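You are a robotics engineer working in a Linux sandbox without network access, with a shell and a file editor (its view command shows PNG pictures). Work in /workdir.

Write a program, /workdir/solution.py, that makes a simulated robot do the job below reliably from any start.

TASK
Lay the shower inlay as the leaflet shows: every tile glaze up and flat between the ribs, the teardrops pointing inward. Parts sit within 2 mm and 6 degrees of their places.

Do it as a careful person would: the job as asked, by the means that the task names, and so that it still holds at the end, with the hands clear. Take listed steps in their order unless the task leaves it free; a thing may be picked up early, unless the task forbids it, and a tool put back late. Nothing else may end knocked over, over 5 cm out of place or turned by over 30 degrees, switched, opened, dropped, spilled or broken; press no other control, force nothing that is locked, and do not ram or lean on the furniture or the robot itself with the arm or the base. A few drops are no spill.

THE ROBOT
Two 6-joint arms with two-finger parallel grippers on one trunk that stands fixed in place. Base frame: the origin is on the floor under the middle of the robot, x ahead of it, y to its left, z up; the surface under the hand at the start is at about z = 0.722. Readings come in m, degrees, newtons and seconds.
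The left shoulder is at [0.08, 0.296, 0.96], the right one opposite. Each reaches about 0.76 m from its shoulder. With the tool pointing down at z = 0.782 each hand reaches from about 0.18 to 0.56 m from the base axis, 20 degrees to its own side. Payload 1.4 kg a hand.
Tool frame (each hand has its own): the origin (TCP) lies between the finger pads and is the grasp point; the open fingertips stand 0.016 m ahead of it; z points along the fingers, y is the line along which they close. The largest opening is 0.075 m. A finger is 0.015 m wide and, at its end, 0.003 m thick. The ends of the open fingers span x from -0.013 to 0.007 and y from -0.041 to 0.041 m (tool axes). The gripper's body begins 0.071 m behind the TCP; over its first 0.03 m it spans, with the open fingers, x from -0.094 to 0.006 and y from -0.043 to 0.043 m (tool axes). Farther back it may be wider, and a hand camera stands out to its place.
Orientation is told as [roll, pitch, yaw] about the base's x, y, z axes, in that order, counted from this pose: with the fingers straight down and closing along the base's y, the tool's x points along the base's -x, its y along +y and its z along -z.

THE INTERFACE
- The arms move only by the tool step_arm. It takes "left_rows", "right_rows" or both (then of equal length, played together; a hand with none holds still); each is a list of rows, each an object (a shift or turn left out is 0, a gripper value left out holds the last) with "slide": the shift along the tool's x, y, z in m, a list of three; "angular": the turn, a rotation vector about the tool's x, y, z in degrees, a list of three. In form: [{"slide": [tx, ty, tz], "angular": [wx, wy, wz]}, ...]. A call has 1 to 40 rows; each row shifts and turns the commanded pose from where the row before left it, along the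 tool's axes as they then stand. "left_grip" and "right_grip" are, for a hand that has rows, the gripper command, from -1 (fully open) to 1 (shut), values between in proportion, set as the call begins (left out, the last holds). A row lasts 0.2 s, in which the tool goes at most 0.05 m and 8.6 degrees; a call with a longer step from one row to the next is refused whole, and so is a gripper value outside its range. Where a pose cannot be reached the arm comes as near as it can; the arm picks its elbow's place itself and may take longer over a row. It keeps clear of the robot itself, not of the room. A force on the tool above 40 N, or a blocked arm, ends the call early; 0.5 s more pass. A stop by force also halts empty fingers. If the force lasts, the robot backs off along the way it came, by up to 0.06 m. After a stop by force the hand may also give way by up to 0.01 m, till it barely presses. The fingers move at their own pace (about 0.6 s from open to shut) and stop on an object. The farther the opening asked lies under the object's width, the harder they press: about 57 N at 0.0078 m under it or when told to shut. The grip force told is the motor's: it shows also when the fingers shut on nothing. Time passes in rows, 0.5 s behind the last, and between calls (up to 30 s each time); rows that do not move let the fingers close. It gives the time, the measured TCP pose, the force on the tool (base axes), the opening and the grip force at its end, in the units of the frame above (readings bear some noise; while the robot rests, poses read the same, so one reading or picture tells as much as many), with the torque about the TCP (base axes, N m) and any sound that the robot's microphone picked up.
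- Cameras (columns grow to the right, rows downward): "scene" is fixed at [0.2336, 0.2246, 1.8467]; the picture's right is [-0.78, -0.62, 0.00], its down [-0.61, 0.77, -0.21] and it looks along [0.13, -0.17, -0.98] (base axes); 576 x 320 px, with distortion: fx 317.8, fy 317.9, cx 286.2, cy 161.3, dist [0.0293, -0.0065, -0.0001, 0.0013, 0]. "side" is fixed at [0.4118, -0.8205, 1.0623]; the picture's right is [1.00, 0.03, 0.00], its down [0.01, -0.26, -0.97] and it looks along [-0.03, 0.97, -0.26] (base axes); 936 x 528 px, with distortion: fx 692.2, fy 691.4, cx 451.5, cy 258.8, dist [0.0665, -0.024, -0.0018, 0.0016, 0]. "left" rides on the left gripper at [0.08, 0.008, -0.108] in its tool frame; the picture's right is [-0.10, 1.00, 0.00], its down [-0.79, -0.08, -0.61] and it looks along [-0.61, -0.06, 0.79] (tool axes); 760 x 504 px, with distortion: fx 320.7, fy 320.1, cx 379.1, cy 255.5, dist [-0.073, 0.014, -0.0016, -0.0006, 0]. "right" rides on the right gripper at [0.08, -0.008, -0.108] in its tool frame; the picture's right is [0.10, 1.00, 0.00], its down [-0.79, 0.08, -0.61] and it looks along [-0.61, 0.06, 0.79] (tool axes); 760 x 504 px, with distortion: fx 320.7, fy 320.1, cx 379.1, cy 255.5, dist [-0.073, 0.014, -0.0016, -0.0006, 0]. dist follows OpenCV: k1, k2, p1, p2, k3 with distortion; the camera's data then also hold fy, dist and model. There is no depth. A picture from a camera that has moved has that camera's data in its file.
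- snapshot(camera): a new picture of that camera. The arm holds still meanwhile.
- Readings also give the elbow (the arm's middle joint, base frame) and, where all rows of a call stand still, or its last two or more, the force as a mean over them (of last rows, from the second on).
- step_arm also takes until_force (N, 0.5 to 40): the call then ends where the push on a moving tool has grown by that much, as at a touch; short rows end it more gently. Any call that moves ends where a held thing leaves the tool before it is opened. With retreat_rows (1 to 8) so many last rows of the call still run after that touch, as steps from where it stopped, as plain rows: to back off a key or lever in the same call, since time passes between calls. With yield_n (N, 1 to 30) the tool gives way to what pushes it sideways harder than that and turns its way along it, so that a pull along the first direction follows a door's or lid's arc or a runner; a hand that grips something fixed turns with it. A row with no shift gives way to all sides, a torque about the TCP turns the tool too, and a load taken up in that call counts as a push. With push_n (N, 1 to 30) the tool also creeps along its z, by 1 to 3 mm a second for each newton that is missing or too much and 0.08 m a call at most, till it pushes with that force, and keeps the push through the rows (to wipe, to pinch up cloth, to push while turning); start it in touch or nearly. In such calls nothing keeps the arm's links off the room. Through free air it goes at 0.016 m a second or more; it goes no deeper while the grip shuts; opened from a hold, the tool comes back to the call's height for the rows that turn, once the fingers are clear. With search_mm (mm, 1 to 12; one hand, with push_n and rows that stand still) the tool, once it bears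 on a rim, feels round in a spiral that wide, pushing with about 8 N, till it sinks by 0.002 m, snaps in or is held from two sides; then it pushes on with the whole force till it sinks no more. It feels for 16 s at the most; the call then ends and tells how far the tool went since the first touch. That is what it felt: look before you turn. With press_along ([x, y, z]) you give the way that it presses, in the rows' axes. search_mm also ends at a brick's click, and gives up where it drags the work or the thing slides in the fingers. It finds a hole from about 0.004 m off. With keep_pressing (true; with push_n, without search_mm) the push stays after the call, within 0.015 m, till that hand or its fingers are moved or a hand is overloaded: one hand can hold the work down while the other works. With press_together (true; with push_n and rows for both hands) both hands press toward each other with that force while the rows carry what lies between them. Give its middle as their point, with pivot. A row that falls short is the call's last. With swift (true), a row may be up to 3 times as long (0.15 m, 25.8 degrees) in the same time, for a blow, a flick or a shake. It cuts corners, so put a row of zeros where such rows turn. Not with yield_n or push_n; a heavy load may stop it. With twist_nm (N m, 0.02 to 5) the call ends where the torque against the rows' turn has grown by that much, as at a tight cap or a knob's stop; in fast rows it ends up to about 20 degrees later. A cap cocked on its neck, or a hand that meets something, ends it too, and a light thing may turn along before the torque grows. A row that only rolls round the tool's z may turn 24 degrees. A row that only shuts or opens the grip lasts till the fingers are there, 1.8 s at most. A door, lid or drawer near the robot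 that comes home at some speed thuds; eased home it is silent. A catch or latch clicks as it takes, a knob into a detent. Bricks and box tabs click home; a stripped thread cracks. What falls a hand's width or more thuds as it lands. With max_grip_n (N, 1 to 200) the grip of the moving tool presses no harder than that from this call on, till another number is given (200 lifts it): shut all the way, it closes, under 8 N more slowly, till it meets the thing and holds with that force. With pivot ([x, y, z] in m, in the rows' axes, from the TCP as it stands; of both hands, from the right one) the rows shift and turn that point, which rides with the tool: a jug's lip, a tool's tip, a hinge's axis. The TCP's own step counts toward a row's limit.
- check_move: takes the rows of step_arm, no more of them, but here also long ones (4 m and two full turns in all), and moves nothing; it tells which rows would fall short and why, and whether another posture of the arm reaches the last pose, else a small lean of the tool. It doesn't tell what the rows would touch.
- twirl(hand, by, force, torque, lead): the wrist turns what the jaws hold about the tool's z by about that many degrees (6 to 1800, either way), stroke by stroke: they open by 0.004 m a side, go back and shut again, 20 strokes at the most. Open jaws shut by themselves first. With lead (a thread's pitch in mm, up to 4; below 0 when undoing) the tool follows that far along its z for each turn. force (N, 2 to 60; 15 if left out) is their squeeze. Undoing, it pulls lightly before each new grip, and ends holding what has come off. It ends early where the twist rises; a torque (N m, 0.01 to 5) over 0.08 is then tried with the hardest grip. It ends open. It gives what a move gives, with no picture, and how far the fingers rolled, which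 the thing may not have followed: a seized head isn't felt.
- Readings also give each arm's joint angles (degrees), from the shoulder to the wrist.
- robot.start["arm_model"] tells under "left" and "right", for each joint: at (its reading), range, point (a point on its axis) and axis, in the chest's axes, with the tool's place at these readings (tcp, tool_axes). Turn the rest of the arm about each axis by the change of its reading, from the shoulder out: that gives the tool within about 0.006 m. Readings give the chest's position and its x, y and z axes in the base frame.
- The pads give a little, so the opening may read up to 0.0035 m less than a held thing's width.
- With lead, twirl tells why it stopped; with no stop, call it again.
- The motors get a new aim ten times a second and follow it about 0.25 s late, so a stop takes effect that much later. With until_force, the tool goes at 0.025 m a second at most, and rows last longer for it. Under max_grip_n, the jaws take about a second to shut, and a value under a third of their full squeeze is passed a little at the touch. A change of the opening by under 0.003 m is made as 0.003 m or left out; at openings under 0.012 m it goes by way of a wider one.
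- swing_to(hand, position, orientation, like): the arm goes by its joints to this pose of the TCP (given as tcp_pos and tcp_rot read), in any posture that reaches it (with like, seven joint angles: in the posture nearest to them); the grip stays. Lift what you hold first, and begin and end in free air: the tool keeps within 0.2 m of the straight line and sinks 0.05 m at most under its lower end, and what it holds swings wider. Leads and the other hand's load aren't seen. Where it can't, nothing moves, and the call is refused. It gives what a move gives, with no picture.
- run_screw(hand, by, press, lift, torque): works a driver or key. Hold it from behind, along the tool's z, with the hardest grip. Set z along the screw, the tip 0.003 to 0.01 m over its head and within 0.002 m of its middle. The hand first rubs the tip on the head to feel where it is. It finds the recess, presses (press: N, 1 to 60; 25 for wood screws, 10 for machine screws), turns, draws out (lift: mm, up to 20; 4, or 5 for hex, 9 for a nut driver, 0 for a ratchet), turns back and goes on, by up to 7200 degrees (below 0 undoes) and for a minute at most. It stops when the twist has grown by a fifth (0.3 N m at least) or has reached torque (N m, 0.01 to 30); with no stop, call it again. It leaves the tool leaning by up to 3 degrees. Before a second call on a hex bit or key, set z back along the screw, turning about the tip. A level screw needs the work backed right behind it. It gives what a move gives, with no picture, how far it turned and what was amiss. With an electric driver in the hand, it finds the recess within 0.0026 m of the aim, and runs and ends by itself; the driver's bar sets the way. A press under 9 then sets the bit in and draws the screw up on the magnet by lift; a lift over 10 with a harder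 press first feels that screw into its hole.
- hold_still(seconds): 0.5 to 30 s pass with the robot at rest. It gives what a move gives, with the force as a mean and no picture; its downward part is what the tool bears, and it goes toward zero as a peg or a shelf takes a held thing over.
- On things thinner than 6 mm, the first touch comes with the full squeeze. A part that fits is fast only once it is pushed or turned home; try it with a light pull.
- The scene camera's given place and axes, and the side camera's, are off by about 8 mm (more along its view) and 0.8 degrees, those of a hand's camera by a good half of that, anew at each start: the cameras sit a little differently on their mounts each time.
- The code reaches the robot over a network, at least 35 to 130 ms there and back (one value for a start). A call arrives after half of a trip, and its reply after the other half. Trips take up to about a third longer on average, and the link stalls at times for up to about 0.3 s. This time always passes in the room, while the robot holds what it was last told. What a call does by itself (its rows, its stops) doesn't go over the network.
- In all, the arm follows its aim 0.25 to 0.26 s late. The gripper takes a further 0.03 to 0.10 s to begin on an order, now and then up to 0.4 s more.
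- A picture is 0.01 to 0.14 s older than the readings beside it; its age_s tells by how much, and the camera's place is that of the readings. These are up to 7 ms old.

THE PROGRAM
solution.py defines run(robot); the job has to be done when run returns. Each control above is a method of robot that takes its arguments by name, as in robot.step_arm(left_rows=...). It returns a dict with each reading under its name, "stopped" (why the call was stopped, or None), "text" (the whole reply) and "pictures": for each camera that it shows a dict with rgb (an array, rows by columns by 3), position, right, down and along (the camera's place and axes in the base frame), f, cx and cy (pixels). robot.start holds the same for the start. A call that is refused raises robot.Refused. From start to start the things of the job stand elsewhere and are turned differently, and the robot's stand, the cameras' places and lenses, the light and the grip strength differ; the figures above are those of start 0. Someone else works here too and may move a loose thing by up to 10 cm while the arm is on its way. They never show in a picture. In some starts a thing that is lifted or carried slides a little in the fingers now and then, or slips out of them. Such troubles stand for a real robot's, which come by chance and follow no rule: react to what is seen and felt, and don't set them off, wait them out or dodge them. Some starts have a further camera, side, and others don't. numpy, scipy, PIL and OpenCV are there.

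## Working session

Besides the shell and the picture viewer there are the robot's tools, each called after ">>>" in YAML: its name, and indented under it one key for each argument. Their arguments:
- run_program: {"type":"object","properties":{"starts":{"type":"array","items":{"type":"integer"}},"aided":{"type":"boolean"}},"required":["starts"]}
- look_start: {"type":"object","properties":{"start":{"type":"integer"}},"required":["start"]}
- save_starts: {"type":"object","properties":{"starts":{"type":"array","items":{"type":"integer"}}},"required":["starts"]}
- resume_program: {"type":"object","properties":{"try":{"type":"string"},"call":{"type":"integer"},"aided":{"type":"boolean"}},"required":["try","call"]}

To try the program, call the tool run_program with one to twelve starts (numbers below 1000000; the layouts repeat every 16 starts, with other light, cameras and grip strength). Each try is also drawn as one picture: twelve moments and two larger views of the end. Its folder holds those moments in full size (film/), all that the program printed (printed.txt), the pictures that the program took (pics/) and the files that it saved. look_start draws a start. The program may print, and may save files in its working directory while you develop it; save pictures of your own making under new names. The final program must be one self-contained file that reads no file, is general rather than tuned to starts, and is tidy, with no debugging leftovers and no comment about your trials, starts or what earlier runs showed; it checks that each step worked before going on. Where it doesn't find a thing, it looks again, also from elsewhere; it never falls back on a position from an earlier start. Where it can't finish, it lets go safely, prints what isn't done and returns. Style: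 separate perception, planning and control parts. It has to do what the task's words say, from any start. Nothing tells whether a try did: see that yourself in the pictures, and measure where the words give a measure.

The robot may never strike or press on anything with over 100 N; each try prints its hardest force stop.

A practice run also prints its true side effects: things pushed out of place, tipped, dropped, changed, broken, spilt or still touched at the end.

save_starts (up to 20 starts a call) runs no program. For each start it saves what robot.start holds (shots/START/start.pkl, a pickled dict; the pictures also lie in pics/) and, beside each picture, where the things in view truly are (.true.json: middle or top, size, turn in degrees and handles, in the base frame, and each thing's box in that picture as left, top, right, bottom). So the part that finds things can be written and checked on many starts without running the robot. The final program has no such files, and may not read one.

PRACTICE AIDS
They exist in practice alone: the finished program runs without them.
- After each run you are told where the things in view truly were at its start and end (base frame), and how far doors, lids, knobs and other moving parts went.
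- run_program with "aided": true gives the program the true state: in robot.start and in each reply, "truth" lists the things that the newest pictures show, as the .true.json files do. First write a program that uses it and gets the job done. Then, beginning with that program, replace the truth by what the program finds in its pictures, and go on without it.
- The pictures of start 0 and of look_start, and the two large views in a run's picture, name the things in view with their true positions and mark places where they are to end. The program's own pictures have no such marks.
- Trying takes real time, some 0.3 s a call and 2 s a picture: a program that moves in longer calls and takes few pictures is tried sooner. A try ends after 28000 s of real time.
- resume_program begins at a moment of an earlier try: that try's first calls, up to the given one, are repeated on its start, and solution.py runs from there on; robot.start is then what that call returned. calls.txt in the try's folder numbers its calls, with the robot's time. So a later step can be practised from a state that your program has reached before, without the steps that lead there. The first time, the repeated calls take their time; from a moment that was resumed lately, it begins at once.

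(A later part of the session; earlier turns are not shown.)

```bash
cd /workdir && cat src/00_head.py src/10_geometry.py src/20_models.py
```

```text
"""Lay the shower inlay: two strips, twelve octagons and six dots into a ribbed tray.

Perception fits solid models of the fingers, the tray and the tiles to the edges in the
hand cameras' pictures. Planning picks the arm, the grasp and the way. Control steers the
fingertips by what the camera sees, and the job checks every step in a new picture.

Lengths are in metres and angles in radians. A hand's frame has its origin between the
fingertips, x away from its camera, y along the closing line and z up along the fingers.
"""
import itertools
from collections import Counter
from contextlib import suppress

import cv2
import numpy as np
from scipy.optimize import linear_sum_assignment
from scipy.spatial import ConvexHull
from scipy.spatial.transform import Rotation

MM = 1e-3
DEG = np.pi / 180

TABLE = 0.722
BOARD = 12.4 * MM
FLOOR = TABLE + BOARD
PITCH = 57 * MM
RIDGE = 4.15 * MM
RIM = 9.45 * MM
INNER = np.array([101.8, 113.2]) * MM
OUTER = np.array([105.8, 117.6]) * MM
CHANNEL = 94.1 * MM

SIZES = {
    "octagon": np.array([54.0, 54.0, 10.0]) * MM,
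    "dot": np.array([20.8, 20.8, 10.0]) * MM,
    "strip": np.array([225.0, 14.2, 16.0]) * MM,
}
SHAPES = {"green": "strip", "red": "octagon", "white": "octagon", "blue": "octagon",
          "black": "dot", "yellow": "dot"}
# How far down a tile's side its glaze stands out from the body.
GLAZE_BAND = {"green": 1.7 * MM, "red": 1.55 * MM, "white": 0.2 * MM, "blue": 1.7 * MM,
              "black": 1.9 * MM, "yellow": 0.6 * MM}
SYMMETRY = {"octagon": 8, "dot": 4, "strip": 2}
COLOURS = {
    "wood": (165, 140, 100), "board": (150, 145, 135), "rib": (165, 80, 40),
    "brass": (140, 110, 30), "biscuit": (125, 105, 88), "border": (45, 45, 45),
    "bare": (187, 164, 132), "band": (60, 105, 80),
    "green": (60, 110, 80), "red": (170, 62, 48), "white": (205, 200, 185),
    "blue": (42, 72, 125), "black": (45, 43, 40), "yellow": (205, 160, 45),
}
MATERIALS = list(COLOURS)

# The outline of one finger as the hand's camera sees it, with the pad at y = 0.
FINGER = np.array([[49.45, 1.76, 45.7], [13.14, -0.34, 5.1], [0.28, 0.19, 0.0],
                   [-1.21, 2.65, 0.7], [-1.37, 7.55, 28.85], [-1.52, 22.82, 65.6],
                   [-3.37, 24.27, 74.1]]) * MM
WIDEST = 75 * MM


class Trouble(Exception):
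    """A step did not work; the job looks again and tries anew."""


# ======================================================================================
# Geometry
# ======================================================================================

def pose(rotation=np.eye(3), position=(0, 0, 0)):
    rotation, position = np.asarray(rotation), np.asarray(position)
    frame = np.zeros(np.broadcast_shapes(rotation.shape[:-2], position.shape[:-1]) + (4, 4))
    frame[..., :3, :3], frame[..., :3, 3], frame[..., 3, 3] = rotation, position, 1
    return frame


def shift(x=0.0, y=0.0, z=0.0):
    return pose(position=(x, y, z))


def invert(frame):
    return np.linalg.inv(frame)


def apply(frame, points):
    return np.asarray(points) @ frame[:3, :3].T + frame[:3, 3]


def attitude(yaw, lean=0.0, roll=0.0):
    """Lean swings the fingertips away from the camera, roll swings them sideways."""
    angles = np.stack(np.broadcast_arrays(yaw, roll, np.negative(lean)), -1)
    turns = Rotation.from_euler("ZXY", angles.reshape(-1, 3)).as_matrix()
    return turns.reshape(angles.shape + (3,))


def angles_of(frame):
    yaw, roll, pitch = Rotation.from_matrix(frame[:3, :3]).as_euler("ZXY")
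    return np.array([yaw, -pitch, roll])


def flat(x, y, z, yaw):
    return pose(attitude(yaw), (x, y, z))


def tilt_of(frame):
    return np.arccos(np.clip(frame[2, 2], -1, 1))


def wrap(angle, period=2 * np.pi):
    return (angle + period / 2) % period - period / 2


def turned_like(frame, other, symmetry):
    """The frame turned by whole steps of its symmetry, so that it lies most like the other."""
    turn = angles_of(invert(frame) @ other)[0]
    return frame @ flat(0, 0, 0, turn - wrap(turn, 2 * np.pi / symmetry))


def displace(frame, twist):
    """Turn a frame about its own origin and shift it, both in the outer axes."""
    turn = Rotation.from_rotvec(twist[:3]).as_matrix()
    return pose(turn @ frame[:3, :3], frame[:3, 3] + twist[3:6])


def twist_between(start, end):
    turn = Rotation.from_matrix(end[:3, :3] @ start[:3, :3].T).as_rotvec()
    return np.r_[turn, end[:3, 3] - start[:3, 3]]


def norm(vectors):
    return np.linalg.norm(vectors, axis=-1)


def unit(vectors):
    return vectors / np.maximum(norm(vectors), 1e-12)[..., None]


def rectangle(x0, x1, y0, y1):
    return np.array([[x0, y0], [x1, y0], [x1, y1], [x0, y1]])


def octagon(flats):
    angle = (np.arange(8) + 0.5) * 45 * DEG
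    return np.c_[np.cos(angle), np.sin(angle)] * flats / 2 / np.cos(22.5 * DEG)


def prism(polygon, bottom, top):
    return np.array([[x, y, z] for z in (bottom, top) for x, y in polygon])


def carry_outline(frame, outline):
    return outline @ frame[:2, :2].T + frame[:2, 3]


def outward_normals(outline):
    normals = unit(np.roll(outline, -1, axis=0) - outline) @ [[0, -1], [1, 0]]
    return normals * np.sign(normals[0] @ (outline[0] - outline.mean(0)))


def depth_inside(outline, points):
    """How far points lie inside an outline; outside it the figure is below zero."""
    normals = outward_normals(outline)
    return ((outline * normals).sum(1) - points @ normals.T).min(-1)


def gap_between(one, other):
    """How far apart two outlines are, roughly; below zero they overlap."""
    gaps = []
    for first, second in ((one, other), (other, one)):
        normals = outward_normals(first)
        gaps.append(((second @ normals.T).min(0) - (first * normals).sum(1)).max())
    return max(gaps)


def raised(where, height):
    return shift(z=height) @ where


def about(point, change):
    """The change of pose, made about this point instead of the origin."""
    return shift(*point) @ change @ shift(*np.negative(point))


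# ======================================================================================
# Perception: models of the things
# ======================================================================================

class Solid:
    """A convex piece of one material."""

    def __init__(self, corners, material, tracked=True):
        self.corners = np.asarray(corners, float)
        self.material = MATERIALS.index(material)
        hull = ConvexHull(self.corners)
        alike = np.abs(hull.equations[:, None] - hull.equations).max(-1) < 1e-6
        first, face = np.unique(alike.argmax(1), return_inverse=True)
        self.planes = hull.equations[first]
        self.edges = [(*self.corners[np.delete(triangle, k)],
                       self.planes[face[i], :3], self.planes[face[j], :3])
                      for i, triangle in enumerate(hull.simplices)
                      for k, j in enumerate(hull.neighbors[i]) if tracked and face[i] < face[j]]


class Model:
    """Solids in one frame, with points spread along their edges."""

    SPACING = 1.25 * MM

    def __init__(self, solids):
        self.solids = solids
        rows = []
        for index, solid in enumerate(solids):
            for start, end, left, right in solid.edges:
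                length = norm(end - start)
                count = int(length / self.SPACING)
                for k in range(count if length > 3 * MM else 0):
                    part = (k + 0.5) / count
                    rows.append([*(start + part * (end - start)), *(end - start) / length,
                                 *left, *right, min(part, 1 - part) * length,
                                 k - count // 2, index, len(rows) - k])
        rows = np.array(rows)
        self.points, self.tangents, self.left, self.right = np.split(rows[:, :12], 4, axis=1)
        self.to_corner = rows[:, 12]
        self.rank, self.solid, self.edge = rows[:, 13:].astype(int).T


def tile_outline(shape, inset=0.0):
    x, y, _ = SIZES[shape] / 2 - inset
    return octagon(2 * x) if shape == "octagon" else rectangle(-x, x, -y, y)


def side_points(shape, count, inset=0.0):
    """So many points along each side of a tile's outline, side by side."""
    corners = tile_outline(shape, inset)
    part = (np.arange(count)[:, None] + 0.5) / count
    return corners[:, None] + part * (np.roll(corners, 1, axis=0) - corners)[:, None]


def face_grid(shape, step, margin=0.0):
    """Points over a tile's face and a margin round it, and how far inside the outline each lies."""
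    x, y, _ = SIZES[shape] / 2 + margin
    points = np.mgrid[-x:x:step, -y:y:step].reshape(2, -1).T
    inside = depth_inside(tile_outline(shape), points)
    return points[inside > -margin], inside[inside > -margin]


def tile_model(kind):
    """The origin is the middle of the underside; a teardrop points along x."""
    shape = SHAPES[kind]
    top = SIZES[shape][2]
    seam = top - GLAZE_BAND[kind]
    return Model([Solid(prism(tile_outline(shape), 0, seam), "biscuit", False),
                  Solid(prism(tile_outline(shape, 0.35 * MM), seam, top), kind)])


def fallen_strip_model():
    """A strip that lies on its side, with its glaze toward y."""
    length, height, width = SIZES["strip"]
    seam = width / 2 - 2.6 * MM
    return Model([Solid(prism(rectangle(-length / 2, length / 2, *span), 0, height), material)
                  for span, material in (((-width / 2, seam), "bare"), ((seam, width / 2), "band"))])


def rib(start, end):
    along = unit(np.subtract(end, start))
    side = np.array([-along[1], along[0]]) * 0.885 * MM
    section = [(-1, 0), (1, 0), (-1, 2.6 * MM), (1, 2.6 * MM), (0, RIDGE)]
    return Solid([[*(point + k * side), z] for point in (start, end) for k, z in section], "rib")


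def tray_border():
    """The outlines of the rim's four bars and of the fixed triangles along it."""
    (u, v), (wide, long), leg = INNER, OUTER, 12.8 * MM
    bars, triangles = [], []
    for s in (-1, 1):
        bars += [rectangle(s * u, s * wide, -long, long), rectangle(-u, u, s * v, s * long)]
        a, b = s * (np.array([1.5, 2]) * PITCH - 1.5 * MM)
        triangles += [[(a, y - leg), (a, y + leg), (a - s * leg, y)] for y in (-PITCH, 0, PITCH)]
        triangles += [[(x - leg, b), (x + leg, b), (x, b - s * leg)] for x in (-PITCH / 2, PITCH / 2)]
        triangles += [[(a, t * b), (a, t * (b - s * leg)), (a - s * leg, t * b)] for t in (-1, 1)]
    return bars, list(np.array(triangles))


def tray_model():
    """The origin is the middle of the pockets' floor; y runs along the long side."""
    solids, seen = [], set()
    cell = octagon(PITCH)
    for i, j, k in itertools.product((-1, 0, 1), (-1.5, -0.5, 0.5, 1.5), range(8)):
        start, end = cell[[k - 1, k]] + np.array([i, j]) * PITCH
        u, v = np.round((start + end) / 2 / PITCH, 2)
        if (u, v) not in seen and abs(u) < 1.5 and abs(v) < 2:
            seen.add((u, v))
            solids.append(rib(start, end))
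    solids += [rib(np.array([u, -2]) * PITCH, np.array([u, 2]) * PITCH) for u in (-1.5, 1.5)]
    for bar in BARS:
        crest = np.clip(bar, -INNER - [2 * MM, 1], INNER + [2 * MM, 1])
        solids.append(Solid(prism(crest, 0.6 * MM, RIM), "brass"))
        if (crest != bar).any():
            solids.append(Solid(prism(crest + np.sign(bar) * [2 * MM, 0], 0, RIM), "brass", False))
    solids += [Solid(prism(triangle, 0, RIM), "border", False) for triangle in TRIANGLES]
    return Model(solids + [Solid(prism(TRAY_OUTLINE, -BOARD, 0), "board", False)])


BARS, TRIANGLES = tray_border()
TRAY_OUTLINE = rectangle(-1, 1, -1, 1) * OUTER
TILE_MODELS = {kind: tile_model(kind) for kind in SHAPES}
FALLEN_STRIP = fallen_strip_model()
TRAY_MODEL = tray_model()


class Body:
    """A model at a pose. The spread (turn, shift) says how far a fit may move it."""

    def __init__(self, model, where, spread=None):
        self.model, self.pose, self.spread = model, where, spread
        self.in_hand = False
        self.score, self.seen = 0.0, 0


class Tile(Body):
    def __init__(self, kind, where, spread=None, fallen=False):
        super().__init__(FALLEN_STRIP if fallen else TILE_MODELS[kind], where, spread)
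        self.kind, self.shape, self.fallen = kind, SHAPES[kind], fallen
        self.length, self.width, self.height = SIZES[self.shape][[0, 2, 1] if fallen else [0, 1, 2]]
        self.symmetry = 1 if kind == "blue" or fallen else SYMMETRY[self.shape]
        self.range = np.inf

    def twin(self, where=None, spread=None):
        return Tile(self.kind, self.pose if where is None else where, spread, self.fallen)

    def on_table(self):
        return self.pose[2, 3] < TABLE + 0.8 * MM

    def top(self):
        return apply(self.pose, prism(tile_outline(self.shape), 0, self.height))[:, 2].max()

    def middle(self):
        return apply(self.pose, (0, 0, self.height / 2))

    def footprint(self):
        return carry_outline(self.pose, tile_outline(self.shape))


def spread(tilt, yaw, across, height):
    """Standard deviations, given in degrees and millimetres."""
    return np.array([tilt * DEG, tilt * DEG, yaw * DEG, across * MM, across * MM, height * MM])
```

```bash
cd /workdir && cat src/65_plans.py
```

```text
# ======================================================================================
# Planning: grasps, transfers and drags
# ======================================================================================

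DEPTHS = {"octagon": 5 * MM, "dot": 5 * MM, "strip": 6.5 * MM}
RELEASE = 5 * MM
LOWEST = 6 * MM
STRIP_ROLLS = np.array([0, 4, -4, 8, -8, 12, -12, 16, -16]) * DEG
# A fallen strip is let go tilted past its balance; this is its pose then, from the upright one.
RIGHTING = (shift(0, SIZES["strip"][1] / 2, MM) @ pose(attitude(0.0, 0.0, 57 * DEG))
            @ shift(0, SIZES["strip"][2] / 2))


def grasp_pose(shape, face, lean, offset, roll, opening, depth):
    """The hand in the tile's frame, with the part of the pads that touches centred on it."""
    _, width, height = SIZES[shape]
    bearing = depth * (1 / np.tan(max(21 * DEG + lean, 21 * DEG)) - np.tan(lean)) / 3
    bearing += 2 * MM * max(-lean / (21 * DEG), 0)
    sine, cosine = abs(np.sin(roll)), np.cos(roll)
    wanted = depth * (1 - cosine) + width / 2 * sine
    possible = (height - depth - (opening / 2 + 3 * MM) * sine - 1.2 * MM) / cosine
    middle = flat(0, 0, 0, face * 2 * np.pi / SYMMETRY[shape]) @ shift(-offset - bearing, 0, height - depth)
    return middle @ pose(attitude(0.0, 0.0, roll)) @ pose(attitude(0.0, lean), (0, 0, -min(wanted, possible)))


class Grasps:
    """The ways to take a tile of one shape, by style, face and hold.

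    The hold (lean and offset) lasts till the tile is set down. The style (roll, opening and
    depth) matters only for taking it, as the tile turns flush with the pads. After a steep
    roll or on a shallow grasp a strip does so only in part, which is too rough to lay it with.
    """

    def __init__(self, shape):
        width, depth = SIZES[shape][1], DEPTHS[shape]
        if shape == "strip":
            offsets = np.array([45, 60, 75, 90]) * MM
            styles = [(roll * DEG, width + play * MM, depth, (roll / 14) ** 2 + (13 - play) / 10)
                      for roll in (0, 8, -8, 15, -15, 21, -21, 26, -26) for play in (13, 9)]
            styles += [(roll * DEG, width + 13 * MM, 4 * MM, 5.0) for roll in (0, 10, -10, 20, -20)]
        else:
            offsets = [0.0]
            styles = [(0.0, width + play * MM, part * depth, (13 - play) / 12 + 5 * (1 - part))
                      for play in (13, 7) for part in (1, 0.65)]
        holds = list(itertools.product(np.arange(-15, 41, 5) * DEG, offsets))
        self.poses = np.array([[[grasp_pose(shape, face, *hold, *style[:3]) for hold in holds]
                                for face in range(SYMMETRY[shape])] for style in styles])
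        rolls, self.openings, depths, self.style_costs = np.array(styles).T
        self.rough = (np.abs(rolls) > 18 * DEG) | (depths < depth) & (shape == "strip")
        best, breadth = np.array((-5, 16) if shape == "strip" else (-12, 35)) * DEG
        self.hold_costs = np.array([((lean - best) / breadth) ** 2 + (offset / 0.08) ** 4
                                    for lean, offset in holds])


GRASPS = {shape: Grasps(shape) for shape in SIZES}


def settled_grip(hand_pose, tile, grasp):
    """The tile's pose in the hand once the pads have centred it and turned it flush."""
    face = attitude(angles_of(grasp)[0])[:, 1]
    grip = invert(hand_pose) @ tile.pose
    normal = grip[:3, :3] @ face
    spot = grasp[:3, 3] - face * (grasp[:3, 3] @ face)
    edges = apply(grip, [[*(spot + side * face * tile.width / 2)[:2], tile.height] for side in (-1, 1)])
    turn = Rotation.from_rotvec(np.cross(normal, (0, 1, 0)) / np.sqrt(normal[1])).as_matrix()
    grip = about(edges[edges[:, 2].argmin()], pose(turn)) @ grip
    grip[1, 3] = 0
    return grip


class Stage:
    """A pose on a tile's way down, and how near a point of the tile has to come to its place.

    The limits are in millimetres along, across, below and above, and in degrees of tilt and yaw.
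    The leeway is the height over the pose that will do once the hand rests on something. A
    stage may begin with a push against a stop; while cornered, the point is not steered sideways.
    """

    def __init__(self, where, limits, point=(0, 0, 0), leeway=0.0, push=None):
        self.pose, self.point, self.leeway = where, shift(*point), leeway
        self.limits = np.array(limits) * [MM, MM, MM, MM, DEG, DEG]
        self.axes = attitude(angles_of(where)[0])
        self.push, self.cornered = push, False

    def astray(self, where, slack=1.0):
        miss = ((self.pose - where) @ self.point)[:3, 3] @ self.axes
        return norm(miss[:2] / self.limits[:2]) > slack

    def correction(self, where, slack, resting):
        """The change of pose that brings a tile nearer, or None if it is near enough."""
        here, limits = where @ self.point, self.limits * slack
        error = twist_between(here, self.pose @ self.point)
        tilt, level = norm(error[:2]), -max(limits[3], self.leeway * resting) < error[5] < limits[2]
        if level and not self.astray(where, slack) and tilt < limits[4] and abs(error[2]) < limits[5]:
            return None
        error *= np.repeat((tilt > 0.55 * self.limits[4], 1, not self.cornered, not level), (2, 1, 2, 1))
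        error *= np.where(np.abs(error) > np.repeat((DEG, 2 * MM), 3), 0.95, 0.7)
        return displace(here, error) @ invert(here)


def strip_stages(hand, goal, tray):
    """A strip's near end dips into the channel and is pushed into its corner; then it comes level.

    The more slanting the camera's sight of that end is, the farther from the corner it dips in.
    """
    end = np.sign(invert(hand.grip)[0, 3])
    inward = np.sign((invert(goal) @ tray.pose)[1, 3])
    rolled = goal @ pose(attitude(0.0, 0.0, STRIP_ROLLS))
    margins = hand.margin(raised(rolled, 0.02) @ invert(hand.grip))
    roll = STRIP_ROLLS[np.argmax(np.minimum(margins, 7 * DEG))]
    tip = np.array([end * hand.load.length / 2, 0, 0])
    sight = (invert(hand.grip) @ hand.mount)[:3, 3] - tip
    gap = 4 + 4 * np.clip(end * sight[0] / sight[2], 0, 1)

    def stage(height, back, aside, pitch, limits):
        turn = about(tip, pose(attitude(0.0, -end * pitch * DEG) @ attitude(0.0, 0.0, roll)))
        lift = height * MM + hand.load.width / 2 * abs(np.sin(roll))
        where = goal @ shift(-end * back * MM, inward * aside * MM, lift) @ turn
        return Stage(where, limits, tip, RIM - 2.5 * MM - lift)

    hover = stage(13, gap, 1.3, 4, (2, 0.9, 1.5, 3, 1.4, 0.4))
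    dip = stage(3.5, gap, 1.0, 4, (2.5, 1.4, 2.5, 1.5, 1.4, 0.5))
    home = stage(3, -0.7, -0.4, 3.5, (3.8, 2.2, 3.5, 2.5, 1.6, 0.35))
    level = stage(1.2, -0.7, -0.4, 0, (4.2, 2.4, 2.5, 1.6, 1.2, 0.5))
    home.push = goal[:3, :3] @ [end * (gap + 4), -inward * 4, 0] * MM
    home.cornered = level.cornered = True
    return [hover, dip, home, level]


def descent(hand, plan, world):
    """The stages by which the tile in a hand comes down to where it is let go."""
    tile = hand.load
    if plan.slot is None:
        near = Stage(raised(plan.goal, 1.5 * MM), (4, 4, 1.5, 1.5, 2.5, 4), leeway=6 * MM)
        touching = Stage(plan.goal, (12,) * 6, push=np.array([0, 0, -3 * MM]))
        return [near, touching] if tile.fallen else [near]
    goal = turned_like(world.place_of(plan.slot), plan.goal, tile.symmetry)
    if tile.shape == "strip":
        return strip_stages(hand, goal, world.tray)
    heights = np.arange(LOWEST, 13 * MM, 0.25 * MM)
    hands = np.array([raised(goal, height) for height in heights]) @ invert(hand.grip)
    gaps = clearance(hands, hand_points(tile.width + RELEASE), world.obstacles())
    height = heights[np.argmax(np.minimum(gaps, 1.5 * MM))]
    return [Stage(raised(goal, 14 * MM), (1.5, 1.5, 2.5, 4, 1.8, 2)),
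            Stage(raised(goal, height), (0.55, 0.55, 1.2, 2, 1.8, 1.2))]


def drag_spot(tile, along, direction):
    """Where to press on a tile so that it does not tip; a strip is drawn sideways by its back edge."""
    heading = direction @ tile.pose[:2, :2]
    if tile.shape != "strip":
        return np.r_[heading * (tile.width / 2 - 14 * MM), tile.height]
    hooked = abs(heading[1]) > 0.3
    return np.array([along, -np.sign(heading[1]) * hooked * (tile.width / 2 + 3 * MM), tile.height])


def dragged(tile, spot, step):
    """Where a tile comes when a fingertip that rests at a spot on it takes a small step."""
    arm = tile.pose[:2, :2] @ spot[:2]
    turn = (arm[0] * step[1] - arm[1] * step[0]) / ((tile.length / 3.7) ** 2 + arm @ arm)
    return tile.twin(shift(*step) @ about(apply(tile.pose, spot), flat(0, 0, 0, turn)) @ tile.pose)


class Transfer:
    """A hand takes a tile by a grasp and sets it down at a goal, in a slot or on the table."""

    def __init__(self, cost=np.inf, hand=None, tile=None, grasp=None, opening=None, goal=None):
        self.cost, self.hand, self.tile = cost, hand, tile
        self.grasp, self.opening, self.goal = grasp, opening, goal
        self.slot = self.end = None


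class Drag:
    """A hand presses its shut fingertips on a tile and draws it along a way."""

    def __init__(self, cost=np.inf, hand=None, tile=None, contact=None, way=None, press=None):
        self.cost, self.hand, self.tile = cost, hand, tile
        self.contact, self.way, self.press = contact, way, press
        self.slot, self.end = None, tile


def cheapest(plans):
    return min(plans, key=lambda plan: plan.cost, default=Transfer())


class Planner:
    """Chooses the next tile, the hand and the way, for the world as it is now."""

    EASY = 4.0
    DETOUR = 1.5

    def __init__(self, world, hands):
        self.world, self.hands = world, hands
        self.random = np.random.default_rng(0)
        self.whim = 0.0

    def choose(self, slots):
        """The next thing to do toward filling these slots; its cost is infinite if there is none."""
        for slot in self.world.having("perched"):
            plan = self.nudge(slot)
            if np.isfinite(plan.cost):
                return plan
        stray, kinds = self.world.stray(), [slot.kind for slot in slots if slot.state == "empty"]
        tiles = [stray] if stray else [tile for tile in self.world.loose if tile.kind in kinds]
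        slots = [slot for slot in self.world.having("empty") if slot.kind in [tile.kind for tile in tiles]]
        if not slots:
            return Transfer()
        places = [self.places(slot.kind, self.world.place_of(slot), stray) for slot in slots]
        table = [[self.transfer(tile, picks, *place)
                  if tile.kind == slot.kind and tile.kind in kinds and not tile.fallen
                  else Transfer() for slot, place in zip(slots, places)]
                 for tile, picks in zip(tiles, map(self.picks, tiles))]
        costs = np.array([[min(plan.cost, 50 + 50 * (tile.kind != slot.kind))
                           + 0.3 * norm(tile.middle() - self.world.place_of(slot)[:3, 3])
                           + 10 * min(slot.failures, 3)
                           for slot, plan in zip(slots, row)] for tile, row in zip(tiles, table)])
        pairs = sorted(zip(*linear_sum_assignment(costs)), key=lambda pair: costs[pair])
        for i, j in pairs:
            plan = table[i][j]
            plan.slot = slots[j]
            if plan.cost > self.EASY and tiles[i].kind == slots[j].kind:
                plan = cheapest([plan, self.drag(tiles[i], places[j]), self.restage(tiles[i], places[j])])
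            if np.isfinite(plan.cost):
                return plan
        return self.shove(stray) if stray else self.make_room(tiles[pairs[0][0]])

    def pose_costs(self, hand, hands, opening, obstacles, room):
        """What it costs to work at each pose: infinite out of reach or too near an obstacle."""
        costs = np.full(hands.shape[:-2], np.inf)
        chance = hand.arm.stretch(hands) < 0.03
        hands = hands[chance]
        if len(hands):
            readings = hand.calibration.to_read(hands)
            margin = np.minimum(hand.arm.margin(readings), hand.arm.margin(raised(readings, 0.04)) + 3 * DEG)
            gap, trunk = clearance(hands, hand_points(opening), obstacles), trunk_clearance(readings)
            cost = (np.maximum(1 - margin / (20 * DEG), 0) ** 2 * 1.5 + np.maximum(0.02 - trunk, 0) * 100
                    + np.maximum(hand.arm.stretch(readings) / (4 * MM) + 3, 0) ** 2
                    + np.maximum(room + 2 * MM - gap, 0) / (4 * MM)
                    + self.whim * self.random.random(len(hands)))
            fits = (margin > 3 * DEG) & (gap > room) & (trunk > 3 * MM)
            fits &= jut(hands) < np.maximum(self.world.farthest(), hands[:, 0, 3] + 0.03)
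            costs[chance] = np.where(fits, cost, np.inf)
        return costs

    def picks(self, tile, but=None, rough=False):
        """For each hand, by face and hold: the cost and the style of the best way to take a tile."""
        grasps, obstacles = GRASPS[tile.shape], self.world.obstacles(but or tile)
        results = []
        for hand in self.hands:
            costs = np.full(grasps.poses.shape[:3], np.inf)
            for opening in set(grasps.openings):
                styles = (grasps.openings == opening) & (rough | ~grasps.rough)
                hands = tile.pose @ grasps.poses[styles]
                costs[styles] = self.pose_costs(hand, hands, opening, obstacles, 1.8 * MM)
                if not tile.on_table():
                    costs[styles] += self.pose_costs(hand, hands, tile.width, obstacles, MM) / 4
            costs += grasps.style_costs[:, None, None] + norm(tile.pose[:2, 3] - hand.arm.base[:2])
            results.append((costs.min(0), costs.argmin(0)))
        return results

    def places(self, kind, goal, but=None):
        """The goal and, for each hand, by face and hold: the cost of setting a tile down there."""
        shape, in_tray = SHAPES[kind], goal[2, 3] > FLOOR - MM
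        rolls = STRIP_ROLLS if shape == "strip" and in_tray else np.zeros(1)
        above = raised(goal, (LOWEST + 2 * MM) * in_tray) @ pose(attitude(0.0, 0.0, rolls))
        hands, obstacles = above[:, None, None] @ GRASPS[shape].poses[0], self.world.obstacles(but)
        extra = (rolls[:, None, None] / (8 * DEG)) ** 2 + GRASPS[shape].hold_costs * (1 if in_tray else 0.1)
        return goal, [(self.pose_costs(hand, hands, SIZES[shape][1] + RELEASE, obstacles, MM) + extra).min(0)
                      for hand in self.hands]

    def transfer(self, tile, picks, goal, places):
        """The best way, over both hands and the turns at which the tile looks the same."""
        grasps, count, plans = GRASPS[tile.shape], SYMMETRY[tile.shape], []
        for turn in range(tile.symmetry):
            turned = goal @ flat(0, 0, 0, turn * 2 * np.pi / count)
            swing = abs(angles_of(invert(tile.pose) @ turned)[0])
            for hand, (taking, styles), setting in zip(self.hands, picks, places):
                total = taking + np.roll(setting, -turn, axis=0) + 0.2 * swing
                index = np.unravel_index(total.argmin(), total.shape)
                style = styles[index]
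                plans.append(Transfer(total[index], hand, tile, grasps.poses[style][index],
                                      grasps.openings[style], turned))
        return cheapest(plans)

    def free_places(self, tile):
        """Poses on the table beside the tray where the tile would have room, the nearest first."""
        centre, others = self.world.tray.pose[:2, 3], self.world.obstacles(tile)
        offsets = itertools.product(np.arange(-0.08, 0.17, 0.03), np.arange(-0.54, 0.55, 0.03))
        for point in centre + sorted(offsets, key=lambda offset: norm(np.array(offset))):
            for yaw in np.arange(8 if tile.shape == "strip" or tile.kind == "blue" else 1) * 45 * DEG:
                there = Tile(tile.kind, flat(*point, TABLE, yaw))
                outline = there.footprint()
                if (outline[:, 0].min() > centre[0] - 0.12 and np.abs(outline[:, 1]).max() < 0.56
                        and all(gap_between(outline, other) > 0.02 for other, _ in others)):
                    yield there

    def restage(self, tile, place, away_from=None):
        """Carry a tile to a free place from which it is easier to lay."""
        picks, plans = self.picks(tile, rough=True), []
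        if min(costs.min() for costs, _ in picks) == np.inf:
            return Transfer()
        spots = (there for there in self.free_places(tile)
                 if away_from is None or gap_between(there.footprint(), away_from.footprint()) > 0.08)
        for there in itertools.islice(spots, 240):
            goal = there.pose @ RIGHTING if tile.fallen else there.pose
            plan = self.transfer(tile, picks, *self.places(tile.kind, goal, tile))
            if np.isfinite(plan.cost):
                then = self.transfer(there, self.picks(there, tile), *place).cost
                plan.cost += self.DETOUR + (then if tile.on_table() and not tile.fallen else min(then, 20))
                plan.end = there
                plans.append(plan)
            if len(plans) == 40:
                break
        return cheapest(plans)

    def aside(self, hand):
        """Set the tile in a hand down on the nearest free place that the hand reaches well."""
        tile, obstacles, plans = hand.load, self.world.obstacles(), []
        turns = pose(attitude(np.arange(8 if tile.shape != "strip" else 1) * 45 * DEG))
        for there in itertools.islice(self.free_places(tile), 400):
            goals = there.pose @ turns
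            hands = raised(goals, MM) @ invert(hand.grip)
            costs = self.pose_costs(hand, hands, tile.width + RELEASE, obstacles, MM)
            goal = goals[costs.argmin()]
            plans.append(Transfer(costs.min() + 3 * norm((goal - tile.pose)[:2, 3]), hand, tile, goal=goal))
            plans[-1].end = tile.twin(goal)
        return cheapest(plans)

    def make_room(self, stuck):
        """Carry off the nearest neighbour of a tile that can be neither taken nor dragged."""
        others = [tile for tile in self.world.loose if tile is not stuck]
        for tile in sorted(others, key=lambda tile: gap_between(tile.footprint(), stuck.footprint()))[:4]:
            slots = [slot for slot in self.world.slots if slot.kind == tile.kind]
            slot = min(slots, key=lambda slot: slot.state != "empty")
            plan = self.restage(tile, self.places(tile.kind, self.world.place_of(slot)), stuck)
            if np.isfinite(plan.cost):
                return plan
        return Transfer()

    def contact(self, tile, spot, way):
        """The best drag with the fingertips at this spot of a tile, by the hand's poses alone."""
        yaws, leans, rolls = np.array(list(itertools.product(
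            range(-105, 106, 15), range(-10, 31, 10), (0, 15, -15, 30, -30, 40, -40, 48, -48, 55, -55)))).T * DEG
        point, obstacles, plans = apply(tile.pose, spot), self.world.obstacles(tile), []
        press = (7 if abs(spot[1]) > tile.width / 2 else 4) * MM
        for hand in self.hands:
            out = point[:2] - hand.arm.base[:2]
            turns = attitude(np.arctan2(out[1], out[0]) + yaws, leans, rolls)
            lowest = np.outer(-np.sign(rolls), [0, 2.7 * MM, 0])
            hands = pose(turns, point - np.einsum("nij,nj->ni", turns, lowest))
            costs = (leans ** 2 + rolls ** 2) * 1.5 + 0.1 * np.abs(yaws) + norm(out)
            for there in (hands, shift(*way) @ hands):
                costs += self.pose_costs(hand, raised(there, 4 * MM), 0, obstacles, 2 * MM) / 2
            plans.append(Drag(costs.min(), hand, tile, hands[costs.argmin()], way, press))
        return cheapest(plans)

    def nudge(self, slot):
        """Draw a tile that has come to rest on a rib into its pocket, by a spot that has far to go."""
        tile = slot.tile
        spots = circle(0.2, 16) * [tile.length, tile.width]
        points = carry_outline(tile.pose, spots)
        ways = carry_outline(self.world.place_of(slot), spots) - points
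        best = np.argmax(norm(ways) - 0.2 * ((points - tile.pose[:2, 3]) * unit(ways)).sum(1))
        plan = self.contact(tile, np.r_[spots[best], tile.height], ways[best] + 2 * MM * unit(ways[best]))
        plan.slot, plan.press = slot, (2.5 + slot.nudges) * MM
        return plan

    def shove(self, tile):
        """Draw a tile that cannot be taken where it lies some way, best onto what it leans on."""
        plans = []
        for direction in circle(1, 12):
            spot = drag_spot(tile, self.random.uniform(-0.04, 0.04), direction)
            plan = self.contact(tile, spot, 0.02 * direction)
            plan.cost += 6 * np.clip(direction @ tile.pose[:2, 2], -0.2, 0.2) + 4 * self.random.random()
            plans.append(plan)
        return cheapest(plans)

    def shortfall(self, tile):
        """By about how far a tile lies beyond an easy grasp."""
        spots = apply(tile.pose, np.outer(np.linspace(-1, 1, 5) * (tile.length - tile.width) / 3, (1, 0, 0)))
        outs = np.array([spots[:, :2] - hand.arm.base[:2] for hand in self.hands])
        return (norm(outs) - 0.56 - 0.04 * np.abs(unit(outs) @ tile.pose[:2, 0])).min()

    def slides(self, tile, spot, direction):
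        """The ways that a tile can be dragged in this direction, each with where it ends."""
        centre = self.world.tray.pose[0, 3]
        others = [(other, min(gap_between(tile.footprint(), other), 6 * MM))
                  for other, _ in self.world.obstacles(tile)]
        start, ends = tile.footprint(), []
        for count in range(1, 10):
            tile = dragged(tile, spot, 0.01 * direction)
            outline = tile.footprint()
            if (outline[:, 0].min() < min(start[:, 0].min(), centre - 0.12)
                    or outline[:, 0].max() > max(start[:, 0].max() + 0.012, centre + 0.22)
                    or np.abs(outline[:, 1]).max() > max(np.abs(start[:, 1]).max(), 0.47)
                    or any(gap_between(outline, other) < least for other, least in others)):
                break
            ends.append((0.01 * count * direction, tile))
        return ends[::-2]

    def drag(self, tile, place):
        """Drag a tile to where it is easier to take, or at least nearer."""
        options, now = [], self.shortfall(tile)
        alongs = np.array([-100, -55, 0, 55, 100]) * MM if tile.shape == "strip" else [0]
        for along, direction in itertools.product(alongs if tile.on_table() else [], circle(1, 12)):
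            spot = drag_spot(tile, along, direction)
            for way, there in self.slides(tile, spot, direction):
                if self.shortfall(there) < max(now - 8 * MM, 0):
                    options.append((self.shortfall(there), spot, way, there))
        plans = []
        for short, spot, way, there in sorted(options, key=lambda option: option[0])[:80]:
            plan = self.contact(tile, spot, way)
            if np.isfinite(plan.cost):
                plan.end, then = there, self.transfer(there, self.picks(there, tile), *place).cost
                plan.cost = (2 * self.DETOUR + 0.3 * plan.cost + 5 * norm(way)
                             + min(then, 20 + 100 * max(short, 0)))
                plans.append(plan)
        return cheapest(plans)

    def viewpoint(self, hand, point, distance, yaw, lean=0.0):
        return viewpoint(hand, point, distance, yaw, lean, self.world.farthest())

    def lookout(self):
        """A hand and a pose that show the part of the table that is known least."""
        point = self.world.least_known()
        hand = min(self.hands, key=lambda hand: norm(point[:2] - hand.arm.base[:2]) + 0.08 * hand.parked)
        out = point[:2] - hand.arm.base[:2]
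        yaw = np.arctan2(out[1], out[0]) + self.random.uniform(-70, 70) * DEG
        distance = self.random.uniform(0.2, 0.26) if self.world.handled else 0.29
        return hand, self.viewpoint(hand, point, distance, yaw, -5 * DEG)
```

```bash
cd /workdir && cat src/70_hand.py src/80_skills.py src/90_job.py
```

```text
# ======================================================================================
# Control: one hand
# ======================================================================================

class Hand:
    """Moves a hand to true poses, works its fingers and takes its pictures."""

    SHORT = ("out of reach", "would meet")

    def __init__(self, robot, side):
        self.robot, self.side = robot, side
        self.sign = 1 if side == "left" else -1
        self.arm = Arm(robot.start, side)
        self.wait()
        self.aim = self.reading()
        self.calibration = Calibration(self.arm, self.aim)
        self.mount = self.nominal_mount = invert(self.aim) @ camera_pose(self._picture())
        self.load = self.grip = None
        self.parked = self.grip_seen = False
        self.free_lag = 0.0

    def _read(self, name):
        return self.reply[f"{self.side}_{name}"]

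    def reading(self):
        turn = Rotation.from_euler("xyz", self._read("tcp_rot"), degrees=True).as_matrix()
        return pose(turn @ HAND_IN_TOOL[:3, :3], self._read("tcp_pos")) @ HAND_IN_TOOL

    def opening(self):
        return self._read("gripper_width")

    def holds(self, tile):
        return abs(self.opening() - tile.width + MM) < 3.8 * MM

    def where(self):
        return self.calibration.true(self.calibration.reading)

    def lag(self):
        """The way from the commanded position to where the hand has stayed."""
        return (self.calibration.reading - self.aim)[:3, 3]

    def rests(self, depth=3 * MM):
        return self.lag()[2] > self.free_lag + depth

    def blocked(self):
        return bool(self.reply.get("stopped")) or self.rests(6 * MM) or norm(self.lag()[:2]) > 10 * MM

    def margin(self, hands):
        return self.arm.margin(self.calibration.to_read(hands))

    def _play(self, aims, **options):
        """Run the commanded pose through these poses; False if the call ended early."""
        for first in range(0, len(aims), 40):
            chain = np.array([self.aim, *aims[first:first + 40]]) @ invert(HAND_IN_TOOL)
            rows = [{"slide": step[:3, 3].tolist(),
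                     "angular": Rotation.from_matrix(step[:3, :3]).as_rotvec(degrees=True).tolist()}
                    for step in invert(chain[:-1]) @ chain[1:]]
            try:
                self.reply = self.robot.step_arm(**{self.side + "_rows": rows}, **options)
            except self.robot.Refused as refusal:
                raise Trouble(f"a move was refused: {refusal}") from refusal
            self.calibration.moved(self.reading())
            if self.reply["stopped"] or any(words in self.reply["text"] for words in self.SHORT):
                self.aim = self.reading()
                return False
            self.aim = chain[-1] @ HAND_IN_TOOL
        return True

    def move(self, *waypoints, pace=0.035, **options):
        """Go through true poses, at most pace metres a row."""
        legs = zip((self.where(), *waypoints), waypoints)
        path = [aim for leg in legs for aim in route(self, *leg, pace)]
        lag = twist_between(self.calibration.reading, self.aim)
        fade = np.minimum(np.arange(1, len(path) + 1) / 2, 1)
        aims = [displace(aim, lag * (1 - part)) for aim, part in zip(path, fade)]
        stretched = self.arm.joints(aims[-1])[2] < 30 * DEG
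        arrived = self._play(aims + aims[-1:] * (6 if stretched else 1), **options)
        self.parked, self.free_lag = False, self.lag()[2]
        return arrived

    def adjust(self, twist, rest=0, **options):
        """Add a small twist to the commanded pose, which keeps what the joints lag behind it."""
        rows = int(max(norm(twist[3:]) / (4 * MM), norm(twist[:3]) / (2 * DEG))) + 1
        aims = [self.arm.nearest(displace(self.aim, twist * (k + 1) / rows)) for k in range(rows)]
        return self._play(aims + aims[-1:] * rest, **options)

    def glide(self, way):
        """Shift the hand slowly, keeping whatever it presses with."""
        start, end = self.calibration.to_read(np.array([self.where(), shift(*way) @ self.where()]))
        return self.adjust(twist_between(start, end), rest=2)

    def push(self, way):
        """Glide this way without weighing on anything, till the hand lags as it does against a stop."""
        if self.rests(1.5 * MM):
            self.glide([0, 0, self.lag()[2] - self.free_lag + MM])
        self.glide(way)
        for _ in range(3):
            if self.lag() @ unit(way) > -3 * MM:
                self.glide(2.5 * MM * unit(way))

    def set_opening(self, opening, **options):
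        grip = float(np.clip(1 - 2 * opening / WIDEST, -1, 1))
        return self._play([self.aim], **{self.side + "_grip": grip}, **options)

    def wait(self):
        self.reply = self.robot.hold_still(seconds=1.5)

    def clock(self):
        return self.reply["t"]

    def _picture(self):
        return self.robot.snapshot(camera=self.side)["pictures"][self.side]

    def view(self):
        picture = self._picture()
        self.calibration.moved(camera_pose(picture) @ invert(self.nominal_mount))
        return View(picture, self.where(), self.calibration.uncertainty(), self.mount, self.opening())


# ======================================================================================
# Control: taking, setting down and dragging tiles
# ======================================================================================

class Worker:
    """The skills of the two hands, each steered by its camera."""

    SQUEEZE = {"octagon": 25, "dot": 20, "strip": 45}
    CRUISE = TABLE + 50 * MM

    def __init__(self, world, hands):
        self.world, self.hands = world, hands

    def active(self):
        return min(self.hands, key=lambda hand: hand.parked)

    def park(self, hand):
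        if not hand.parked:
            self.cross(hand, flat(0.33, hand.sign * 0.44, 0.90, hand.sign * 0.3))
            hand.parked = True

    def travel(self, hand, *stops, pace=0.035):
        for other in self.hands:
            if other is not hand:
                self.park(other)
        self.cross(hand, *stops, pace=pace)

    def cross(self, hand, *stops, pace=0.035):
        """Rise clear of the tiles, cross over and come down."""
        level = self.CRUISE + 0.015 * bool(hand.load and hand.load.shape == "strip")
        way = [hand.where(), *stops]
        way = [raised(where, max(level - where[2, 3], 0)) for where in way] + [stops[-1]]
        way = [end for start, end in zip([hand.where()] + way, way) if norm(twist_between(start, end)) > 2 * MM]
        if way and not hand.move(*way, pace=pace):
            raise Trouble(f"the {hand.side} hand did not get there")

    def approach(self, hand, tile, where):
        """Come above a pose given in the tile's frame; gives the tile as it is found there, and the view."""
        self.travel(hand, raised(tile.pose @ where, 45 * MM))
        view = self.world.look(hand, search=True)
        if tile in self.world.laid():
            return tile, view
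        found = self.world.nearest(tile, 12 * MM)
        if found is None or found.score < 0.55:
            self.world.lose(found or tile)
            raise Trouble("the tile is not where it was")
        found.pose = turned_like(found.pose, tile.pose, tile.symmetry)
        if abs(angles_of(invert(found.pose) @ tile.pose)[0]) > 10 * DEG:
            raise Trouble("the tile has turned")
        return found, view

    def close_in(self, hand, tile, where, tolerance):
        """Bring the hand to a pose given in the tile's frame, picture by picture."""
        for attempt in range(6):
            view = self.world.look(hand)
            if tile in self.world.loose and tile.score < 0.45:
                raise Trouble("the tile is not where it was")
            error = twist_between(view.hand, tile.pose @ where)
            slack = 1 + 0.15 * attempt
            if (norm(error[3:5]) < tolerance * slack and abs(error[5]) < 1.0 * MM * slack
                    and norm(error[:3]) < 1.8 * DEG * slack or attempt == 5 or hand.blocked()):
                break
            hand.adjust(error * (1 if norm(error[3:]) > 3 * MM else 0.7), rest=1)
        if norm(error[3:5]) > 6 * MM or abs(error[5]) > 4.5 * MM:
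            raise Trouble("the fingers did not come to the tile")

    def take(self, plan):
        hand = plan.hand
        hand.set_opening(plan.opening)
        tile, view = self.approach(hand, plan.tile, plan.grasp)
        slide = slide_to_end(view, tile) if tile.shape == "strip" else 0.0
        if slide is None:
            self.world.lose(tile)
            raise Trouble("neither end of the strip shows")
        tile.pose = tile.pose @ shift(slide)
        grasp = tile.pose @ plan.grasp
        if abs(slide) > 12 * MM or hand.margin(grasp) < 0:
            raise Trouble("the grasp has to be chosen anew")
        hand.move(raised(grasp, tile.top() - grasp[2, 3] + 6 * MM), pace=0.02)
        self.close_in(hand, tile, plan.grasp, 1.8 * MM)
        hand.set_opening(0, max_grip_n=self.SQUEEZE[tile.shape])
        self.world.handled.add(tile.kind)
        if not hand.holds(tile):
            if hand.opening() < 3 * MM and tile.shape == "dot" and tile.on_table():
                self.world.mirages.append(tile.middle())
            hand.set_opening(plan.opening)
            self.world.lose(tile)
            raise Trouble("the fingers missed the tile")
        self.world.loose.remove(tile)
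        hand.load, hand.grip = tile, settled_grip(hand.where(), tile, plan.grasp)
        tile.in_hand, tile.spread, hand.grip_seen = True, None, False

    def watch_load(self, hand):
        """Look at the tile in the fingers; True if the hand's pose is known from the picture."""
        view = self.world.look(hand)
        if not hand.holds(hand.load):
            raise Trouble("the tile has left the fingers")
        return view.sure

    def steer(self, hand, stage, by_sight):
        """Bring the held tile to a stage of its way down, picture by picture."""
        if stage.push is not None:
            hand.push(stage.push)
            self.watch_load(hand)
        for attempt in range(11):
            if stage.cornered and stage.astray(hand.load.pose):
                return False
            change = stage.correction(hand.load.pose, 1 + 0.06 * attempt, hand.rests())
            if change is None or attempt == 10 or hand.blocked():
                return change is None or not by_sight
            where = hand.load.pose @ invert(hand.grip)
            hand.adjust(twist_between(where, change @ where), rest=1)
            if not self.watch_load(hand) and by_sight:
                return False

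    def set_down(self, plan):
        hand, tile, by_sight = plan.hand, plan.hand.load, plan.slot is not None
        above = raised(descent(hand, plan, self.world)[0].pose, 10 * MM) @ invert(hand.grip)
        inward = (self.world.tray.pose - hand.where())[:2, 3]
        detour = [shift(*0.7 * inward) @ hand.where()] * int(tile.shape == "strip" and inward[0] < -0.12)
        self.travel(hand, *detour, above, pace=0.025)
        if not ((self.watch_load(hand) or not by_sight)
                and all(self.steer(hand, stage, by_sight) for stage in descent(hand, plan, self.world))):
            hand.move(raised(hand.where(), 14 * MM), pace=0.01)
            raise Trouble("the tile did not come to its place")
        self.release(hand)
        self.withdraw(hand)

    def release(self, hand):
        hand.set_opening(hand.load.width + RELEASE)
        hand.load = None

    def withdraw(self, hand):
        """Draw the fingers back, upward and along their pads."""
        where = hand.where()
        back = unit(np.array([0, 0, 1]) - where[2, 1] * where[:3, 1])
        hand.move(shift(*35 * MM * back) @ where, pace=0.015)

    def let_go(self, hand):
        """After a mishap: lower whatever is still held till it touches, and come clear."""
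        if hand.load:
            if hand.opening() > 5 * MM:
                hand.adjust(np.r_[0, 0, 0, 0, 0, TABLE - hand.where()[2, 3]], until_force=8)
            self.world.suspect(apply(hand.where(), hand.grip[:3, 3]), 0.05, 5)
            self.release(hand)
        if hand.where()[2, 3] < self.CRUISE - 10 * MM:
            self.withdraw(hand)

    def drag(self, plan):
        hand = plan.hand
        hand.set_opening(0, max_grip_n=10)
        where = invert(plan.tile.pose) @ plan.contact
        tile, _ = self.approach(hand, plan.tile, where)
        hover = invert(tile.pose) @ raised(tile.pose @ where, 4 * MM)
        hand.move(raised(tile.pose @ hover, 4 * MM), pace=0.02)
        self.close_in(hand, tile, hover, 1.2 * MM)
        self.world.handled.add(tile.kind)
        gap = (hand.where() - tile.pose @ where)[2, 3]
        hand.glide([0, 0, -gap - plan.press])
        hand.glide([*(plan.way + 8 * MM * unit(plan.way)), 0])
        hand.glide([*-6 * MM * unit(plan.way) * (tile.shape == "strip"), plan.press + 8 * MM])
        hand.move(raised(hand.where(), 30 * MM), pace=0.015)
        return tile


# ======================================================================================
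# The job
# ======================================================================================

class Job:
    """Works through the leaflet, one checked action at a time."""

    SECONDS = 5000

    def __init__(self, robot):
        self.hands = [Hand(robot, side) for side in ("left", "right")]
        self.world = World()
        self.planner = Planner(self.world, self.hands)
        self.worker = Worker(self.world, self.hands)

    def go_to_see(self, hand, point, distance, yaw, lean=0):
        self.worker.travel(hand, self.planner.viewpoint(hand, point, distance, yaw * DEG, lean * DEG))

    def measure_mount(self, hand):
        """Find the camera's seat on its hand from the fingers, against other backgrounds if need be."""
        self.worker.park(hand)
        results = []
        while len(results) < 3 and all(score < 0.6 for _, score in results):
            if results:
                hand.move(shift(0.04, -hand.sign * 0.06, -0.02) @ hand.where())
            views = []
            for opening in (WIDEST, 28 * MM):
                hand.set_opening(opening)
                views.append(hand.view())
            results.append(find_mount(views))
        hand.mount, _ = max(results, key=lambda result: result[1])
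        hand.set_opening(0, max_grip_n=10)

    def find_tray(self, hand):
        known = [] if self.world.tray is None else [self.world.tray.pose[:2, 3]] * 2
        points = known + [(0.44, 0.05), (0.44, 0.2), (0.44, -0.12), (0.55, 0.05), (0.33, 0.05)] * 2
        for point, yaw in zip(points, itertools.cycle((-60, -20, -85))):
            with suppress(Trouble):
                self.go_to_see(hand, np.r_[point, FLOOR], 0.3, hand.sign * yaw)
                if self.world.find_tray(hand):
                    return
        raise Trouble("the tray was not found")

    def keep_tray(self, hand):
        if self.world.tray_lost:
            self.world.tray_lost = False
            self.find_tray(hand)

    def prepare(self):
        """Measure each camera's seat, and each arm's errors against the tray; then find the tiles."""
        for hand in self.hands:
            self.measure_mount(hand)
        for hand in self.hands:
            self.find_tray(hand)
            for yaw, lean in ((-100, 0), (0, 15)):
                with suppress(Trouble):
                    self.go_to_see(hand, self.world.tray.pose[:3, 3], 0.2, hand.sign * yaw, lean)
                    self.world.look(hand, search=True)
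        self.search(24)

    def search(self, looks):
        """Look round, each time from elsewhere, till every tile is accounted for."""
        for _ in range(looks):
            if self.world.missing():
                with suppress(Trouble):
                    hand, where = self.planner.lookout()
                    self.keep_tray(hand)
                    self.worker.travel(hand, where)
                    self.world.look(hand, search=True)

    def carry(self, plan):
        """Take a tile and set it down; if it will not go where it should, put it aside."""
        hand = plan.hand
        self.worker.take(plan)
        for attempt in range(5):
            try:
                self.keep_tray(hand)
                self.worker.set_down(plan)
                return plan
            except Trouble:
                hand.wait()
                if attempt == 4 or not hand.load or not hand.holds(hand.load):
                    raise
            if attempt >= 2:
                if plan.slot:
                    plan.slot.failures += 1
                plan = min((self.planner.aside(hand), plan), key=lambda plan: not np.isfinite(plan.cost))

    def act(self, plan):
        if isinstance(plan, Transfer):
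            plan = self.carry(plan)
        elif plan.slot:
            plan.slot.nudges += 1
            plan.slot.state = "unsure"
            self.worker.drag(plan)
        else:
            self.world.lose(self.worker.drag(plan))
        if plan.slot:
            plan.slot.nudges *= isinstance(plan, Drag)
            self.check(plan.hand, plan.slot, (0, 100, -100))
        else:
            self.world.suspect(plan.end.middle(), 0.05, 3)
            self.world.look(plan.hand, search=True)

    def check(self, hand, slot, turns):
        """See whether a tile sits in its slot; unless that is plain, turn the hand and look again."""
        self.world.expect(slot)
        seating = Seating(slot.kind, slot.tile.pose, self.world.bodies())
        for turn in turns:
            if turn:
                self.go_to_see(hand, slot.tile.middle(), 0.19, angles_of(hand.where())[0] / DEG + turn)
            seating.weigh(self.world.look(hand))
            if seating.is_plain():
                break
        self.world.judge(slot, seating)

    def advance(self, step):
        self.keep_tray(self.worker.active())
        for slot in self.world.having("unsure"):
            self.check(self.worker.active(), slot, (30, 100, -100))
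        self.search(6)
        if not all(slot.state == "seated" for slot in step):
            plan = self.planner.choose(step)
            if not np.isfinite(plan.cost):
                raise Trouble("no tile can be had")
            self.act(plan)

    def complete(self, step):
        failures = 0
        while failures < 10 and self.has_time() and not all(slot.state == "seated" for slot in step):
            self.planner.whim = 0.7 * failures
            try:
                self.advance(step)
                failures = 0
            except Trouble:
                failures += 1
                self.let_go()

    def inspect(self):
        """Look over the whole inlay from two sides, and mark the tiles that need a closer look."""
        hand, slots = self.worker.active(), self.world.having("seated")
        seatings = [Seating(slot.kind, slot.tile.pose, self.world.bodies()) for slot in slots]
        for yaw in (-90, 0):
            self.go_to_see(hand, self.world.tray.pose[:3, 3], 0.21, hand.sign * yaw)
            view = self.world.look(hand)
            for seating in seatings:
                seating.weigh(view)
        for slot, seating in zip(slots, seatings):
            if not seating.is_there() or seating.perched(-0.05):
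                slot.state = "unsure"

    def has_time(self):
        return max(hand.clock() for hand in self.hands) < self.SECONDS

    def let_go(self):
        for hand in self.hands:
            with suppress(Trouble):
                self.worker.let_go(hand)

    def work(self):
        self.prepare()
        for step in self.world.steps:
            self.complete(step)
        with suppress(Trouble):
            self.inspect()
        for step in self.world.steps:
            self.complete(step)

    def finish(self):
        """Leave the hands empty and clear, and tell what is not done."""
        self.let_go()
        for hand in self.hands:
            with suppress(Trouble):
                self.worker.park(hand)
        undone = [slot for slot in self.world.slots if slot.state != "seated"]
        for slot in undone:
            print(f"Not done: {slot} ({slot.state}).")
        if not undone:
            print("The inlay is laid.")


def run(robot):
    job = Job(robot)
    try:
        job.work()
    except Trouble as trouble:
        print(f"Stopped: {trouble}.")
    finally:
        job.finish()
```

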